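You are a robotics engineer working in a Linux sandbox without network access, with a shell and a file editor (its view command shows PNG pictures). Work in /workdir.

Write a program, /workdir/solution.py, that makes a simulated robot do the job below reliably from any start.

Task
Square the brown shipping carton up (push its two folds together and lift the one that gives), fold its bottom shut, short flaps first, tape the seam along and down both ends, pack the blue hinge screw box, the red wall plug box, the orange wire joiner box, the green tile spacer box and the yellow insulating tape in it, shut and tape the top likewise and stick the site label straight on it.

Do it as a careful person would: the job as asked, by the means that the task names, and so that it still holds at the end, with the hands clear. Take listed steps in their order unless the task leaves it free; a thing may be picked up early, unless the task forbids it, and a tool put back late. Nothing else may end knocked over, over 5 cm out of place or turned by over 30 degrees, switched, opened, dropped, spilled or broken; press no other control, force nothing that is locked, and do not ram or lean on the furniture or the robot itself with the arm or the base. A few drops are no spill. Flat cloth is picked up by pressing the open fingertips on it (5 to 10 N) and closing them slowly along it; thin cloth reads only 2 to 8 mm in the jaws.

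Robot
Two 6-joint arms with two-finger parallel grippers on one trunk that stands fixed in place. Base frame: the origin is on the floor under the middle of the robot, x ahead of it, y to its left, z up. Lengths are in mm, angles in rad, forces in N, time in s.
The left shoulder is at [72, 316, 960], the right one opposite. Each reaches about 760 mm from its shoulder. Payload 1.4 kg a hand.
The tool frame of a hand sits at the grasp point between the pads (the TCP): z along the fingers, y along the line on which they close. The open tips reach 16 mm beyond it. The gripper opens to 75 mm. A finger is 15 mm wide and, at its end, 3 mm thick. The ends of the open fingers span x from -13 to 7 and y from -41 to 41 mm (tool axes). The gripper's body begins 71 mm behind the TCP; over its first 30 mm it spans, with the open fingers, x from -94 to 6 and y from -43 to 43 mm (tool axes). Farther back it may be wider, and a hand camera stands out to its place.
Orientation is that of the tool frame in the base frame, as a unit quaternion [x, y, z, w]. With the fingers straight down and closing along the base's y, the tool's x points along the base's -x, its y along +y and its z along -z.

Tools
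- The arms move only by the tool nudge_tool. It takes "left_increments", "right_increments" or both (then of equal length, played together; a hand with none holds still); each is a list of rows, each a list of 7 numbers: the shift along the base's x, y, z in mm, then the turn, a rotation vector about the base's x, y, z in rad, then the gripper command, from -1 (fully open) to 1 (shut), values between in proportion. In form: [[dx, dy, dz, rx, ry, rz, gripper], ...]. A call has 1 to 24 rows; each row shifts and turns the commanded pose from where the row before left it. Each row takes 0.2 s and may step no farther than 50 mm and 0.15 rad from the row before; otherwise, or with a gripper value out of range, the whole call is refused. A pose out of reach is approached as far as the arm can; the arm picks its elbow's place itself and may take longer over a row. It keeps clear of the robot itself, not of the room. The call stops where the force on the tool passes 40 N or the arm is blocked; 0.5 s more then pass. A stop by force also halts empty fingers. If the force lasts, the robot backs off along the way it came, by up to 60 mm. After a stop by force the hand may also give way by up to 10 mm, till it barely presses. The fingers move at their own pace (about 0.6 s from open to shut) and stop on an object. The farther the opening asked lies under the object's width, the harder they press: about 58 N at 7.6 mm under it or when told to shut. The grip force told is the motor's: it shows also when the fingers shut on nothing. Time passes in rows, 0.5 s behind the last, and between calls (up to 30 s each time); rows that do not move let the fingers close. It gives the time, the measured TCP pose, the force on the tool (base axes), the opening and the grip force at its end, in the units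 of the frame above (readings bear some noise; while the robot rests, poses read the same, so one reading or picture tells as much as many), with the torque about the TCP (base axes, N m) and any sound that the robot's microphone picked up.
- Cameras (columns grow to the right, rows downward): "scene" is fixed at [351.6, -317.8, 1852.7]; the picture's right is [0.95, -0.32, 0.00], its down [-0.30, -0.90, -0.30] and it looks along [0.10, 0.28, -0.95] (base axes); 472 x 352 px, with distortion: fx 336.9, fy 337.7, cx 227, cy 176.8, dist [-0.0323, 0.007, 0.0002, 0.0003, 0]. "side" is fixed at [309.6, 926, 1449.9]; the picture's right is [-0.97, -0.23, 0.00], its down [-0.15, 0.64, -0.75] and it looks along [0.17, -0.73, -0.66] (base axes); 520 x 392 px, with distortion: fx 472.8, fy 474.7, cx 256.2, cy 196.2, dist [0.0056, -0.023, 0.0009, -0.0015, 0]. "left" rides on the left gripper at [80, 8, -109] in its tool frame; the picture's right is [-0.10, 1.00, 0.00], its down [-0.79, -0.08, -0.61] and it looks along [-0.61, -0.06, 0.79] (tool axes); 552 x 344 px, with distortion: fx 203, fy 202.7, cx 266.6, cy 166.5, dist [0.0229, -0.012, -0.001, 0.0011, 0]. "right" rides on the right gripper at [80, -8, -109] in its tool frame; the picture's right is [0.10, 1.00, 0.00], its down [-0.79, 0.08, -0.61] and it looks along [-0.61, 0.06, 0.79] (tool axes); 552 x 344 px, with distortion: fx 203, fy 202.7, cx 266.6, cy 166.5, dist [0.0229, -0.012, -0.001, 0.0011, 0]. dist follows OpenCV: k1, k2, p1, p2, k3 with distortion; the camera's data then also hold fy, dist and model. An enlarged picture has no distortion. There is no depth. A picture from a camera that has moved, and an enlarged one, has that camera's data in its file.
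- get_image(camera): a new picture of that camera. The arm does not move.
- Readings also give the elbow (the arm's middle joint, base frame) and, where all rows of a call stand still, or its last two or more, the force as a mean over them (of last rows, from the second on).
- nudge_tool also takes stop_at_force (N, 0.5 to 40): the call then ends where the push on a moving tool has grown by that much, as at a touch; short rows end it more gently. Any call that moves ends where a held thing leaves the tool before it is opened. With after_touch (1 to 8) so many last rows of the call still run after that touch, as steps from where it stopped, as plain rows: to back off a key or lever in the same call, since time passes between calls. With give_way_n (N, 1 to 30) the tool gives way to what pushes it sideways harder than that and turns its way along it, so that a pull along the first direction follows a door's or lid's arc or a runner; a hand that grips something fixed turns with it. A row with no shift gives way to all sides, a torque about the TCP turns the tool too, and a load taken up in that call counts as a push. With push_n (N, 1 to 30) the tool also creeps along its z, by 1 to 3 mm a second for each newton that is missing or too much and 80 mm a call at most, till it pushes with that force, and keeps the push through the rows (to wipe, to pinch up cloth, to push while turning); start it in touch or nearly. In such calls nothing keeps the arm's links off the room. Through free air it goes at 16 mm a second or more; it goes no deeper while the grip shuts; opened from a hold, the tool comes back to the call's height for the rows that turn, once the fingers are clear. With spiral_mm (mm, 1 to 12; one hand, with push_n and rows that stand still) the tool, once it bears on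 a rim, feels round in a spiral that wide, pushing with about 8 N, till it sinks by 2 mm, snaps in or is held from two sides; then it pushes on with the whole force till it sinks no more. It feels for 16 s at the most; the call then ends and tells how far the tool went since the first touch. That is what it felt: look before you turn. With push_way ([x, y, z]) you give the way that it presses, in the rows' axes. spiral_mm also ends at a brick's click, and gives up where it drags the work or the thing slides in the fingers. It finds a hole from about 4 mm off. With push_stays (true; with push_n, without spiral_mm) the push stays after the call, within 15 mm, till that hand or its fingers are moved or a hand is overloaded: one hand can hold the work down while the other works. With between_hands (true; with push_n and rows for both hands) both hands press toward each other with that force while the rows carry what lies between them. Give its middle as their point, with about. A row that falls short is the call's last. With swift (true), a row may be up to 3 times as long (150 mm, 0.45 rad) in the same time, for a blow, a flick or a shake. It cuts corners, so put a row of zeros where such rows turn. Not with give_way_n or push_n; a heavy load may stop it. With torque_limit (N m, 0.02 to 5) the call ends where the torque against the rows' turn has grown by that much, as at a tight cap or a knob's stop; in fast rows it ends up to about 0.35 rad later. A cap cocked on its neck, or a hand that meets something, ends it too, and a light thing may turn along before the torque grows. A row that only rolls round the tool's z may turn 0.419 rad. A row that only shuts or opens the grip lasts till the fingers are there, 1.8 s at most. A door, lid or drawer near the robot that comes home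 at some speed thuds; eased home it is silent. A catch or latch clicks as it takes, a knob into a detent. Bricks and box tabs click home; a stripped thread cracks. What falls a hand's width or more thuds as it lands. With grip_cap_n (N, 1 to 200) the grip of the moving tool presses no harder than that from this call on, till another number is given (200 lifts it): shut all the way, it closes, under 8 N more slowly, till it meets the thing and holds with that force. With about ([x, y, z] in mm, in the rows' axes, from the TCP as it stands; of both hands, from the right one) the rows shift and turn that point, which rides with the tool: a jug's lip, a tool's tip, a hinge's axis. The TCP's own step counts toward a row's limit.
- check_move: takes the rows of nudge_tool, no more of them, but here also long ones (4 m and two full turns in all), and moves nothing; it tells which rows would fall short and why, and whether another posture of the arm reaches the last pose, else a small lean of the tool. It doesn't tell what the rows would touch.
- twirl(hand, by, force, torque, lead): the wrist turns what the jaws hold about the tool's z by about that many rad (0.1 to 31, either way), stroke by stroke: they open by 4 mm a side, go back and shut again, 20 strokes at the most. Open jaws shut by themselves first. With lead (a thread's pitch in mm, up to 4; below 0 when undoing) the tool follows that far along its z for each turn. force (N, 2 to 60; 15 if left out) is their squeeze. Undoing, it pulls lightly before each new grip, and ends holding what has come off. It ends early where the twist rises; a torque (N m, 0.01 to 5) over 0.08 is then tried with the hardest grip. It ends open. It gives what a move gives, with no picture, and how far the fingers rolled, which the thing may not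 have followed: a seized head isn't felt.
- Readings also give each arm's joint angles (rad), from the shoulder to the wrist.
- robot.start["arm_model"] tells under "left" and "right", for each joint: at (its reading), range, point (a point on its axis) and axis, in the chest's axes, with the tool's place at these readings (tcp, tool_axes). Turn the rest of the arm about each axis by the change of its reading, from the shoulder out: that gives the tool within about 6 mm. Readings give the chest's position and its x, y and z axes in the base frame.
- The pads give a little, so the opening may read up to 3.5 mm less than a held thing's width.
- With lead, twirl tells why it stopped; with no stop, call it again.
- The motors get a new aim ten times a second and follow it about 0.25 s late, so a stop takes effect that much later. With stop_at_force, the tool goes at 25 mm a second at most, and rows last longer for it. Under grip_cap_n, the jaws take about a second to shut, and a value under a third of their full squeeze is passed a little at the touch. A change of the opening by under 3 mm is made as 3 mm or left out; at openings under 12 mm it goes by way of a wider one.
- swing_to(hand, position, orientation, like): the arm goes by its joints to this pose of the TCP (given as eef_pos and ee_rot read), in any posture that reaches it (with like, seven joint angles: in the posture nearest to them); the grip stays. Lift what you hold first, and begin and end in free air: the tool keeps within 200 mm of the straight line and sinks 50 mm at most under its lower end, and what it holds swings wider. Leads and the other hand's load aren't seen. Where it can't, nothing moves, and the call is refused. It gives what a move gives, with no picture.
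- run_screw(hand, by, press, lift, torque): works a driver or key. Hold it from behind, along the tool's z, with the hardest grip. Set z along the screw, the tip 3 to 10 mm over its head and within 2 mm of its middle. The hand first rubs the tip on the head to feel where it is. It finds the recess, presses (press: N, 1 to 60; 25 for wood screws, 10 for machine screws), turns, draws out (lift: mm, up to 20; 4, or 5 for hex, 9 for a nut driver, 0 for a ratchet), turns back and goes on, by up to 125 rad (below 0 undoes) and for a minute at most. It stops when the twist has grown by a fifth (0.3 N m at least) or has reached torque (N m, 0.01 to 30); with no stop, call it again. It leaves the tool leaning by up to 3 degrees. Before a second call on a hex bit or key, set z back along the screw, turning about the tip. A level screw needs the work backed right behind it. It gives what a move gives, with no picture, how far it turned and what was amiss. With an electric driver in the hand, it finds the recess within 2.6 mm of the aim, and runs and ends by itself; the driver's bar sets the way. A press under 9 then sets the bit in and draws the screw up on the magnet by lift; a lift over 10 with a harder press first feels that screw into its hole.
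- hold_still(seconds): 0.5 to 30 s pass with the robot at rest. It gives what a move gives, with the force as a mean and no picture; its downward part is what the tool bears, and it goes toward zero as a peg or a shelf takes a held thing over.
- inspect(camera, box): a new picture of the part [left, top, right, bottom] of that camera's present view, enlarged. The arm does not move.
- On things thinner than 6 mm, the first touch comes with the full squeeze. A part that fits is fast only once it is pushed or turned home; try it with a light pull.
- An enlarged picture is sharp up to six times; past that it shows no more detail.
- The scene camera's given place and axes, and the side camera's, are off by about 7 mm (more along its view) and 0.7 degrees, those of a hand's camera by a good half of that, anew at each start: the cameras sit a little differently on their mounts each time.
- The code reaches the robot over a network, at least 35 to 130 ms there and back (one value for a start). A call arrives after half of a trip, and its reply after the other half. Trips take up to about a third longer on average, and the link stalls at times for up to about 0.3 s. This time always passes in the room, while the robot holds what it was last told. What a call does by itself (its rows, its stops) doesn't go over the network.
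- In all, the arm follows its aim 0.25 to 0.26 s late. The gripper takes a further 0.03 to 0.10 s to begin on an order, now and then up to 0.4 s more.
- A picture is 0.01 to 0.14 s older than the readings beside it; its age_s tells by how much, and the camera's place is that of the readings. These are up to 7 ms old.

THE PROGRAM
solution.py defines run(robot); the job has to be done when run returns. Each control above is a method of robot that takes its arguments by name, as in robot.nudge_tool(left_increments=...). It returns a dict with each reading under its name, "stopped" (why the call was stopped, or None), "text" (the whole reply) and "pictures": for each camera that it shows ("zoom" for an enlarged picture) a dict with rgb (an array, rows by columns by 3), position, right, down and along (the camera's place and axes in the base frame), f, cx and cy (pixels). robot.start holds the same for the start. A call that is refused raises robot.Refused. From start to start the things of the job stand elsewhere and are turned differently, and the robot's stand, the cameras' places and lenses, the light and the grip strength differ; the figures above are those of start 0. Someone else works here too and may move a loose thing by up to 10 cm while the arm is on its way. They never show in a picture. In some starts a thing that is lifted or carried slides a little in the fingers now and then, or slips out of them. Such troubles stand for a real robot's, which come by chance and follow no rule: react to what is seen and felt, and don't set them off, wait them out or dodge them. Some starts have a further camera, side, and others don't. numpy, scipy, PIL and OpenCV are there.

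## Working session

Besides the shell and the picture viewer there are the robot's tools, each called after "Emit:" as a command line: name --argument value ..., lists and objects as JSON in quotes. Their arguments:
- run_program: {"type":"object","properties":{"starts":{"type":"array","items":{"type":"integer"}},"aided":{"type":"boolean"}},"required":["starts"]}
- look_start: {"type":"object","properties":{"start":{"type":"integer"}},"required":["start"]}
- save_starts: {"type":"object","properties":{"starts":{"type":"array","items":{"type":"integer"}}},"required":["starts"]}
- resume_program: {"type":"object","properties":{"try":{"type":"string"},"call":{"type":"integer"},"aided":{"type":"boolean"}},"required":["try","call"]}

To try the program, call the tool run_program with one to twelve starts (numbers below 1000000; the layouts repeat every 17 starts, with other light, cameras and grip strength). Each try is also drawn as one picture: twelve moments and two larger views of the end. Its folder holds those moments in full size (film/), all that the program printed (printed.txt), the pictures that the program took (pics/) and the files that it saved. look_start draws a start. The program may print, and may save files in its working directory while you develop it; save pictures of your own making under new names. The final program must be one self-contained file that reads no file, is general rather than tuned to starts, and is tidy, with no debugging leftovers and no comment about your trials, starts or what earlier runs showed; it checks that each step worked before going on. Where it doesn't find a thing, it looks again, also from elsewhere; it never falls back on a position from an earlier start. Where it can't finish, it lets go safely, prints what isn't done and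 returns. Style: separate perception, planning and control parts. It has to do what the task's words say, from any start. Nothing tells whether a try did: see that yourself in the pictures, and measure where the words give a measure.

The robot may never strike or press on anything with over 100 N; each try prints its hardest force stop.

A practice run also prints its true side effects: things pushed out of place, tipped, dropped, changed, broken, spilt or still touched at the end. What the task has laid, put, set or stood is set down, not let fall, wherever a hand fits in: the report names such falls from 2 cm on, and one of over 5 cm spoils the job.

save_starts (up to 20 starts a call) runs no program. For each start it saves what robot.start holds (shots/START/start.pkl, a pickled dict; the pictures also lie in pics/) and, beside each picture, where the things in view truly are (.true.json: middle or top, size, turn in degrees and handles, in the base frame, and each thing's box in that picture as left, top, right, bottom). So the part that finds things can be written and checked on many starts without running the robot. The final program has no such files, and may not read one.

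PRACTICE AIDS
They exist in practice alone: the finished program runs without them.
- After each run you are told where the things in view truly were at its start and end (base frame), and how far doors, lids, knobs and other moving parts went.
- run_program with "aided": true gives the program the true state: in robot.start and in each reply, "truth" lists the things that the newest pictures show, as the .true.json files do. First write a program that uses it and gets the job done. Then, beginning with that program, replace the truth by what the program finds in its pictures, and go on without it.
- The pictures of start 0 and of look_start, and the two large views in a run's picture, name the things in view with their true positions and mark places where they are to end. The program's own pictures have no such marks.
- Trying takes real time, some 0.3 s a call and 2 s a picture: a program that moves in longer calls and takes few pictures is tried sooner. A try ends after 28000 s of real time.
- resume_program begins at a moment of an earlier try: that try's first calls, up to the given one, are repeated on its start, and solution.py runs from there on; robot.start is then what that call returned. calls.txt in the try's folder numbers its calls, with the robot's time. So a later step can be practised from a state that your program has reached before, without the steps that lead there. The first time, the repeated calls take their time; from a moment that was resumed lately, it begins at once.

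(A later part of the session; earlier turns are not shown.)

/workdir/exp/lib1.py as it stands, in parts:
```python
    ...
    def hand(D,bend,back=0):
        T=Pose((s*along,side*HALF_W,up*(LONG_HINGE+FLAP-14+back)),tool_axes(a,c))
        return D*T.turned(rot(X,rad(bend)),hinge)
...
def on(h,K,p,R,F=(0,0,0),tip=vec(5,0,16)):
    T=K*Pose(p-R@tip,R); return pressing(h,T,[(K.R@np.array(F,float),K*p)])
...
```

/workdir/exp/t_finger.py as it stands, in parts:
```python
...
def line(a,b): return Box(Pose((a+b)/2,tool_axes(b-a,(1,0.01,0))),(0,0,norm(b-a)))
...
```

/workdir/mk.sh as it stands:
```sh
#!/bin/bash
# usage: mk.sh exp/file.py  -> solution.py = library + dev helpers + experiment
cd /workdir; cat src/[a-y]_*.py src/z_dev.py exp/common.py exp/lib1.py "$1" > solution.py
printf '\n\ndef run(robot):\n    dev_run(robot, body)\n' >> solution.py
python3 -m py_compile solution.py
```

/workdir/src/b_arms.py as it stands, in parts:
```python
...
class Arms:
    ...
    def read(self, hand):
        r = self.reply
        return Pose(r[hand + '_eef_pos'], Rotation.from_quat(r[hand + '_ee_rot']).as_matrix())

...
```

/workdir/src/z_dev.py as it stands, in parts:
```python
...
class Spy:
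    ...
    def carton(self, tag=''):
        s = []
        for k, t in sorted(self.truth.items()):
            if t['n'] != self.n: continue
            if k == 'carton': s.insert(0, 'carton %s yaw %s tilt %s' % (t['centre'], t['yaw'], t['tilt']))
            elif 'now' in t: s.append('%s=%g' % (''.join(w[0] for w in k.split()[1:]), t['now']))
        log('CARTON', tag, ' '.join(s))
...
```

View /workdir/runs/052_start8/film.png

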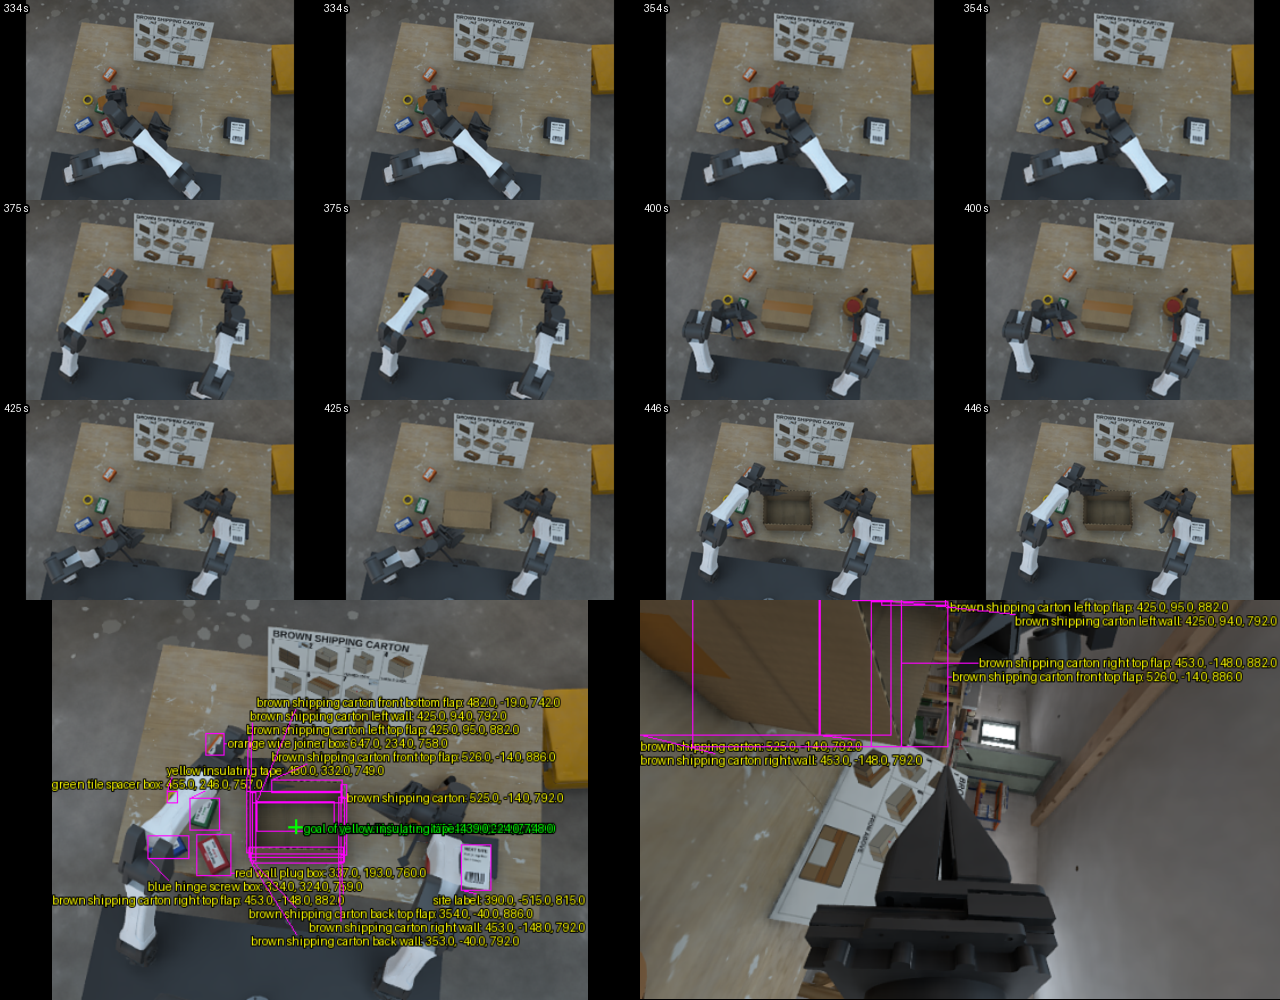

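```bash
cd /workdir; mkdir -p old/src4 && cp src/* old/src4/ && cp exp/lib1.py exp/common.py dry.py mk.sh old/src4/; ls runs/052_start8/pics | head -5; rm src/*
cat > src/a_geom.py <<'E'
"""Makes up a shipping carton, packs it, tapes it shut and labels it, with two arms.

The file has four parts: models (geometry, robot, things), perception, planning and control.
Lengths are in mm and forces in N. Joint angles and Pose.yaw are in rad, all other angles in degrees.
"""
import collections
import copy
import functools
import itertools
import math
import re

import cv2
import numpy as np
from scipy.optimize import least_squares
from scipy.spatial.distance import cdist
from scipy.spatial.transform import Rotation


class Trouble(Exception):
    """Something did not go as planned."""


def require(condition, complaint):
    if not condition:
        raise Trouble(complaint)


# ======================================================================================
# MODELS: geometry
# ======================================================================================
X, Y, Z = np.eye(3)
rad, deg = math.radians, math.degrees


def vec(*v):
    return np.array(v, float)


def norm(v):
    return float(np.linalg.norm(v))


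def unit(v):
    return np.asarray(v, float) / max(norm(v), 1e-12)


def sin(degrees):
    return math.sin(rad(degrees))


def cos(degrees):
    return math.cos(rad(degrees))


def wrap(angle, period=360.0):
    return (angle + period / 2) % period - period / 2


def exp_rot(rotation_vector):
    return cv2.Rodrigues(np.array(rotation_vector, float))[0]


def log_rot(R):
    return Rotation.from_matrix(R).as_rotvec()


def rot(axis, degrees):
    return exp_rot(axis * rad(degrees))


class Pose:
    """A rigid frame: position p and axes R (columns). A tool's pose may list the (force, point) loads that it exerts."""

    def __init__(self, p=(0, 0, 0), R=None, loads=()):
        self.p, self.R, self.loads = np.array(p, float), np.eye(3) if R is None else np.array(R, float), loads

    def __mul__(self, other):
        if isinstance(other, Pose):
            return Pose(self.p + self.R @ other.p, self.R @ other.R)
        return np.asarray(other, float) @ self.R.T + self.p

    def inv(self):
        return Pose(-self.R.T @ self.p, self.R.T)

    def moved(self, shift):
        return Pose(self.p + shift, self.R)

    def backed(self, distance):
        return self.moved(-distance * self.R[:, 2])

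    def turned(self, R, about):
        return Pose(about + R @ (self.p - about), R @ self.R)

    def pushing(self, force, point):
        return Pose(self.p, self.R, self.loads + ((np.array(force, float), point),))

    def blend(self, other, t):
        return Pose(self.p + t * (other.p - self.p), exp_rot(t * log_rot(other.R @ self.R.T)) @ self.R)

    def angle_to(self, other):
        return deg(norm(log_rot(other.R @ self.R.T)))

    @property
    def yaw(self):
        return deg(math.atan2(self.R[1, 0], self.R[0, 0]))


def level_pose(x, y, z, yaw):
    return Pose((x, y, z), rot(Z, yaw))


def tool_axes(along, camera_side):
    """Tool axes with the fingers pointing `along` and the hand camera toward `camera_side`."""
    z = unit(along)
    x = unit(camera_side - z * np.dot(camera_side, z))
    return np.column_stack([x, np.cross(z, x), z])


def heading(pitch, azimuth=0.0, roll=0.0):
    """Tool axes with the fingers pitched down and swung to the left; unrolled, the camera is under the hand."""
    return rot(Z, azimuth) @ rot(Y, 90 + pitch) @ rot(Z, roll)


def corners(size):
    return np.array(list(itertools.product((-0.5, 0.5), repeat=3))) * size


def ring(centre, radius):
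    turn = np.linspace(0, 2 * math.pi, 32, endpoint=False)
    return np.array(centre, float) + radius * np.column_stack([np.cos(turn), np.sin(turn), 0 * turn])


class Box:
    """A box of the given size round a pose."""

    def __init__(self, pose, size):
        self.pose, self.half = pose, np.array(size, float) / 2

    def corners(self):
        return self.pose * corners(2 * self.half)


def beads(a, b, radius, gap):
    """Balls (x, y, z, radius) along a line."""
    a, b = np.asarray(a, float), np.asarray(b, float)
    t = np.linspace(0, 1, max(2, math.ceil(norm(b - a) / gap) + 1))[:, None]
    return np.column_stack([a + t * (b - a), np.full(len(t), float(radius))])


def placed(balls, pose):
    return np.column_stack([pose * balls[:, :3], balls[:, 3]])
E
sed -i 's/Joint angles and Pose.yaw are in rad, all other/Joint angles are in rad, all other/' src/a_geom.py
cat > src/b_robot.py <<'E'


# ======================================================================================
# MODELS: the robot (each arm has six joints: yaw, three pitches, wrist swing, roll)
# ======================================================================================
HANDS = ('left', 'right')
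SIDE = {'left': 1.0, 'right': -1.0}
OTHER = {'left': 'right', 'right': 'left'}
UPPER_ARM, FOREARM, FOREARM_BEND = 264.0, math.hypot(245, 60), math.atan2(60, 245)
WRIST_LINK, TCP_FROM_WRIST = 74.0, vec(44.0, 0, 166.3)
JOINT_LOW = vec(-2.57, -1.52, FOREARM_BEND + 0.12, -1.52, 0.1, -2.045)
JOINT_HIGH = vec(3.0, 2.04, 3.04, 1.52, 3.04, 2.045)
JOINT_STIFFNESS = vec(80, 80, 80, 10, 10, 10)  # N m / rad
TIP = vec(-2, 0, 16)                           # middle of the shut fingertips, in the tool frame
MOUNT = {'left': Pose((80.1, 7.9, -109.1), exp_rot((-0.4967, -0.5475, 1.6014))),
         'right': Pose((80.1, -7.9, -109.1), exp_rot((-0.5334, -0.484, 1.4153)))}
TRUNK = [Box(Pose((60, 0, 870)), (160, 800, 100)), Box(Pose((40, 0, 1100)), (100, 100, 500))]


def arm_base(hand):
    return vec(60, 300 * SIDE[hand], 960)


def ideal_arm(hand, q):
    """A point on each joint's axis, each axis, and the tool pose, as the robot reckons them at joints q."""
    s = SIDE[hand]
    base = exp_rot(-s * q[0] * Z)
    upper, fore, link = (base @ exp_rot(pitch * Y) for pitch in np.cumsum(q[1:4]) - (0, math.pi / 2, math.pi / 2))
    shoulder = arm_base(hand) + 20 * base[:, 0]
    elbow = shoulder + UPPER_ARM * upper[:, 2]
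    pitch = elbow + fore @ vec(245, 0, 60)
    wrist = pitch + WRIST_LINK * link[:, 0]
    R = link @ exp_rot(s * (q[4] - math.pi / 2) * Z) @ exp_rot(-s * q[5] * X) @ np.column_stack([-Z, Y, X])
    axes = np.array([-s * Z, base[:, 1], base[:, 1], base[:, 1], s * link[:, 2], -s * R[:, 2]])
    return np.array([arm_base(hand), shoulder, elbow, pitch, wrist, wrist]), axes, Pose(wrist + R @ TCP_FROM_WRIST, R)


def ideal_joints(hand, pose):
    """The inverse of ideal_arm; toward a pose that is too far, the arm is stretched straight."""
    s = SIDE[hand]
    wrist = pose.p - pose.R @ TCP_FROM_WRIST - arm_base(hand)
    yaw = math.atan2(wrist[1], wrist[0])
    R = exp_rot(-yaw * Z) @ pose.R
    pitch, swing, roll = math.atan2(-R[2, 2], R[0, 2]), math.asin(np.clip(R[1, 2], -1, 1)), math.atan2(R[1, 0], R[1, 1])
    out, up = math.hypot(*wrist[:2]) - 20 - WRIST_LINK * math.cos(pitch), wrist[2] + WRIST_LINK * math.sin(pitch)
    bend = math.acos(np.clip((out ** 2 + up ** 2 - UPPER_ARM ** 2 - FOREARM ** 2) / (2 * UPPER_ARM * FOREARM), -1, 1))
    shoulder = math.atan2(out, up) - math.atan2(FOREARM * math.sin(bend), UPPER_ARM + FOREARM * math.cos(bend))
    elbow = bend + FOREARM_BEND
    return vec(-s * yaw, shoulder, elbow, wrap(pitch - shoulder - elbow + math.pi / 2, 2 * math.pi), math.pi / 2 + s * swing, -s * roll)


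def joint_margin(q):
    return float(min(np.min(q - JOINT_LOW), np.min(JOINT_HIGH - q)))


@functools.lru_cache(maxsize=None)
def hand_balls(width):
    """Balls that outline the hand in its tool frame, at an opening in whole mm."""
    parts = []
    for s in (-1, 1):
        inner, outer = s * (width / 2 + 1.5), s * (width / 2 + 25)
        for tip, root in (((4, inner, 14), (4, inner, -68)), ((4, inner, 14), (4, outer, -60)),
                          ((-9, inner, 14), (-25, inner, -22)), ((-25, inner, -22), (-88, inner, -66)),
                          ((-9, inner, 14), (-40, outer, -62)), ((4, outer, -62), (-88, outer, -66))):
            parts.append(beads(tip, root, 1.5, 9))
        parts += [beads((-4, s * 33, -84), (-84, s * 33, -84), 12, 16)]
    parts += [beads((x, -17, -84), (x, 17, -84), 12, 17) for x in (-4, -84)]
    parts += [beads((-44, 0, -110), (-44, 0, -166), 33, 20), beads((0, 0, -135), (80, 0, -130), 8, 12),
              beads((88, -8, -124), (88, 8, -124), 20, 16)]
    return np.vstack(parts)


class Arm:
    """An arm as it truly is: sagging, with joint zeros that are off (rad), on a stand that is off, with its camera."""

    def __init__(self, hand, zeros=0.0, stand_shift=0.0, stand_turn=0.0, mount=None):
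        self.hand, self.zeros, self.mount = hand, zeros, mount or MOUNT[hand]
        turn = exp_rot(vec(-2 * SIDE[hand], -23, -4 * SIDE[hand]) / 1000 + stand_turn)
        self.stand = Pose().turned(turn, arm_base(hand)).moved(vec(5, 0, -2) + stand_shift)

    def unread(self, q):
        """By how much the joints stand beyond their readings."""
        wrist = 1.9 * math.sin(q[1] + q[2] + q[3])
        elbow = wrist + 5.2 * math.sin(q[1] + q[2] - FOREARM_BEND)
        shoulder = elbow + 8 * math.sin(q[1])
        return self.zeros + vec(0, 0.8 * shoulder, 1.1 * elbow, 2.5 * wrist, 0, 0) / 1000

    def tool(self, q):
        return self.stand * ideal_arm(self.hand, q + self.unread(q))[2]

    def joints(self, pose):
        q = ideal_joints(self.hand, self.stand.inv() * pose)
        return q - self.unread(q)

    def margin(self, poses):
        return min(joint_margin(self.joints(pose)) for pose in poses)

    def balls(self, q, outline):
        """Balls round the arm's links and round the hand, whose outline is given in the tool frame."""
        (_, shoulder, elbow, pitch, wrist, _), axes, tool = ideal_arm(self.hand, q + self.unread(q))
        motor = wrist + 55 * SIDE[self.hand] * axes[4]
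        links = ((0.7 * shoulder + 0.3 * elbow, elbow, 42, 45), (elbow, pitch, 40, 40), (pitch, motor, 38, 35), (wrist, motor, 34, 30))
        return placed(np.vstack([placed(outline, tool)] + [beads(*link) for link in links]), self.stand)

    def command(self, pose):
        """The aim to give the robot so that the soft arm rests at the pose while it exerts the pose's loads."""
        q = self.joints(pose)
        points, axes, _ = ideal_arm(self.hand, q)
        torque = sum(np.cross(axes, point - points) @ force / 1000 for force, point in pose.loads)
        return ideal_arm(self.hand, np.clip(q + torque / JOINT_STIFFNESS, JOINT_LOW, JOINT_HIGH))[2]
E
cat > src/c_things.py <<'E'


# ======================================================================================
# MODELS: the things of the job
# ======================================================================================
TABLE_Z = 740.0
TABLE = Box(Pose((600, 0, TABLE_Z - 50)), (900, 2000, 100))

CARD = 3.5                            # thickness of the carton's board
INNER_L, INNER_W = 120.0, 85.0        # from the carton's middle to the inside of its walls
LONG_HINGE, SHORT_HINGE = 51.0, 47.0  # from the carton's middle to the flap creases
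FLAP = 86.0
HALF_L, HALF_W = INNER_L + CARD / 2, INNER_W + CARD / 2
TOP, END, FLANK = LONG_HINGE + CARD / 2, INNER_L + CARD, INNER_W + CARD
NEAR, FAR, LEFT, RIGHT = range(4)     # the walls and their flaps
INWARD = (X, -X, -Y, Y)
UP, FOLDED = (0, 0, 0, 0), (90, 90, 90, 90)
FLAT = -88.0                          # shear of the carton that is not yet squared up


class Carton(collections.namedtuple('Carton', 'x y yaw lying shear upper lower')):
    """The carton, resting at x, y. Its frame has x across the seam, y along it and z toward the upper flaps.

    The upper flaps are those that are worked on. Lying, the carton rests on its near wall and has them
    toward the robot. Shear is the slant of the short walls.
    """

    def but(self, **changes):
        return self._replace(**changes)

    def with_flaps(self, angles):
        return self.but(upper=tuple(angles.get(flap, angle) for flap, angle in enumerate(self.upper)))

    @property
    def depth(self):
        """From the middle down to the lower end."""
        return TOP if self.lower == FOLDED else LONG_HINGE + FLAP - 1

    @property
    def ground(self):
        return level_pose(self.x, self.y, TABLE_Z, self.yaw)

    @property
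    def pose(self):
        if self.lying:
            return self.ground * Pose((0, INNER_W * sin(self.shear), CARD + INNER_W * cos(self.shear)), rot(Y, -90))
        return self.ground.moved(self.depth * Z)

    def boxes(self):
        pose, across, boxes = self.pose, rot(Z, self.shear) @ X, []
        walls = ((-INNER_W * across, -X, INNER_L, LONG_HINGE), (INNER_W * across, X, INNER_L, LONG_HINGE),
                 (INNER_L * Y, np.cross(Z, across), INNER_W, SHORT_HINGE), (-INNER_L * Y, np.cross(across, Z), INNER_W, SHORT_HINGE))
        for (middle, out, span, hinge), upper, lower in zip(walls, self.upper, self.lower):
            wall = pose * Pose(middle + out * CARD / 2, np.column_stack([out, np.cross(Z, out), Z]))
            boxes.append(Box(wall, (CARD, 2 * (span + CARD * cos(self.shear)), 2 * hinge)))
            for up, angle in ((1, upper), (-1, lower)):
                boxes.append(Box(wall * Pose(up * hinge * Z, rot(Y, -up * angle)) * Pose(up * FLAP / 2 * Z), (CARD, 2 * span - 5, FLAP)))
        return boxes


Goods = collections.namedtuple('Goods', 'name size colour round')  # a colour is (hue from, hue to, least saturation)
GOODS = (Goods('blue hinge screw box', (90, 52, 38), (105, 125, 100), False),
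         Goods('red wall plug box', (95, 55, 40), (-10, 4, 100), False),
         Goods('orange wire joiner box', (75, 48, 36), (5, 16, 135), False),
         Goods('green tile spacer box', (85, 54, 34), (50, 95, 60), False),
         Goods('yellow insulating tape', (56, 56, 19), (18, 36, 135), True))

# The tape gun's frame sits in the middle of its handle: x toward the roller, z along the roll's axis.
GUN_Z, GUN_WEIGHT, GUN_RED = 769.0, 3.9, (-8, 7, 100)
HANDLE, HUB, HUB_RADIUS = (130, 22, 24), vec(123, 25.5, 26), 36.0
ROLLER, GUN_MASS_CENTRE, GUN_TOE = vec(231, -34, 0), vec(111, 14, 0), vec(241, -1, -29)
GUN_BALLS = np.vstack([beads((-60, 0, 0), (60, 0, 0), 13, 12), beads(ROLLER - 20 * Z, ROLLER + 20 * Z, 12, 10),
                       beads((211, -26, -27), (66, 0, -27), 6, 12)] +
                      [np.column_stack([ring((*HUB[:2], z), 43)[::2], np.full(16, 14)]) for z in (-14, 14)])

# The label's frame has x along it, away from the free end that overhangs the feeder.
LABEL, LABEL_Z = (114, 76, 0.2), 815.0


class Room:
    """Where the things were last seen. A thing that is in a hand or not yet found is left out."""

    def __init__(self):
        self.carton = self.gun = self.feeder = self.board = None
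        self.goods = {}

    def boxes(self, without=()):
        boxes = [Box(pose, goods.size) for goods, pose in self.goods.items() if goods not in without]
        if self.carton and 'carton' not in without:
            boxes += self.carton.boxes()
        if self.gun and 'gun' not in without:
            boxes.append(Box(self.gun * Pose((90, 17, 0)), (307, 125, 58)))
        if self.feeder:
            boxes.append(Box(self.feeder * Pose((28, 0, -39)), (120, 118, 75)))
        if self.board:
            boxes.append(Box(self.board * Pose(R=rot(Y, 30)) * Pose((10, 0, 150)), (20, 440, 300)))
        return boxes
E
python3 - <<'E'
import glob,numpy as np
G={}
for f in ('a_geom','b_robot','c_things'): exec(open('/workdir/src/%s.py'%f).read(),G)
O={}; exec(open('/workdir/old/src4/a_geom.py').read(),O)
rng=np.random.default_rng(0)
for i in range(6):
    h=('left','right')[i%2]; q=rng.uniform([-1,-.5,.6,-1.3,.3,-2],[1,1.2,2,1.3,2.8,2])
    P,A,T=G['ideal_arm'](h,q); T0=O['arm_frames'](h,q)[4]; P0,A0=O['joint_axes'](h,q)
    a=G['Arm'](h,rng.normal(size=6)*.03); T2=a.tool(q)
    print(abs(T.p-T0.p).max(),abs(T.R-T0.R).max(),abs(P-P0).max(),abs(A-A0).max(),abs(G['ideal_joints'](h,T)-q).max(),abs(a.tool(a.joints(T2)).p-T2.p).max(), (G['Arm'](h).tool(q).p-T.p).round())
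E
```

```text
322_side.json
322_side.png
323_zoom.json
323_zoom.png
324_zoom.json
2.2737367544323206e-13 1.1102230246251565e-16 2.2737367544323206e-13 1.1102230246251565e-16 2.4424906541753444e-15 0.09212747545831945 [-10.   1.  -3.]
5.684341886080802e-14 1.1102230246251565e-16 2.842170943040401e-14 1.1102230246251565e-16 8.881784197001252e-16 0.2561523204794298 [-6.  1.  2.]
0.0 2.220446049250313e-16 0.0 1.6653345369377348e-16 2.220446049250313e-16 0.02075799695239766 [ 5. -1.  1.]
0.0 2.220446049250313e-16 0.0 1.1102230246251565e-16 2.220446049250313e-16 0.18728621390846456 [7. 3. 4.]
1.1368683772161603e-13 1.6653345369377348e-16 1.1368683772161603e-13 1.1102230246251565e-16 4.440892098500626e-16 0.1248508502281993 [ 7. -3. -5.]
0.0 2.220446049250313e-16 0.0 0.0 3.4416913763379853e-15 0.44173571605858797 [-7. -1.  2.]
```

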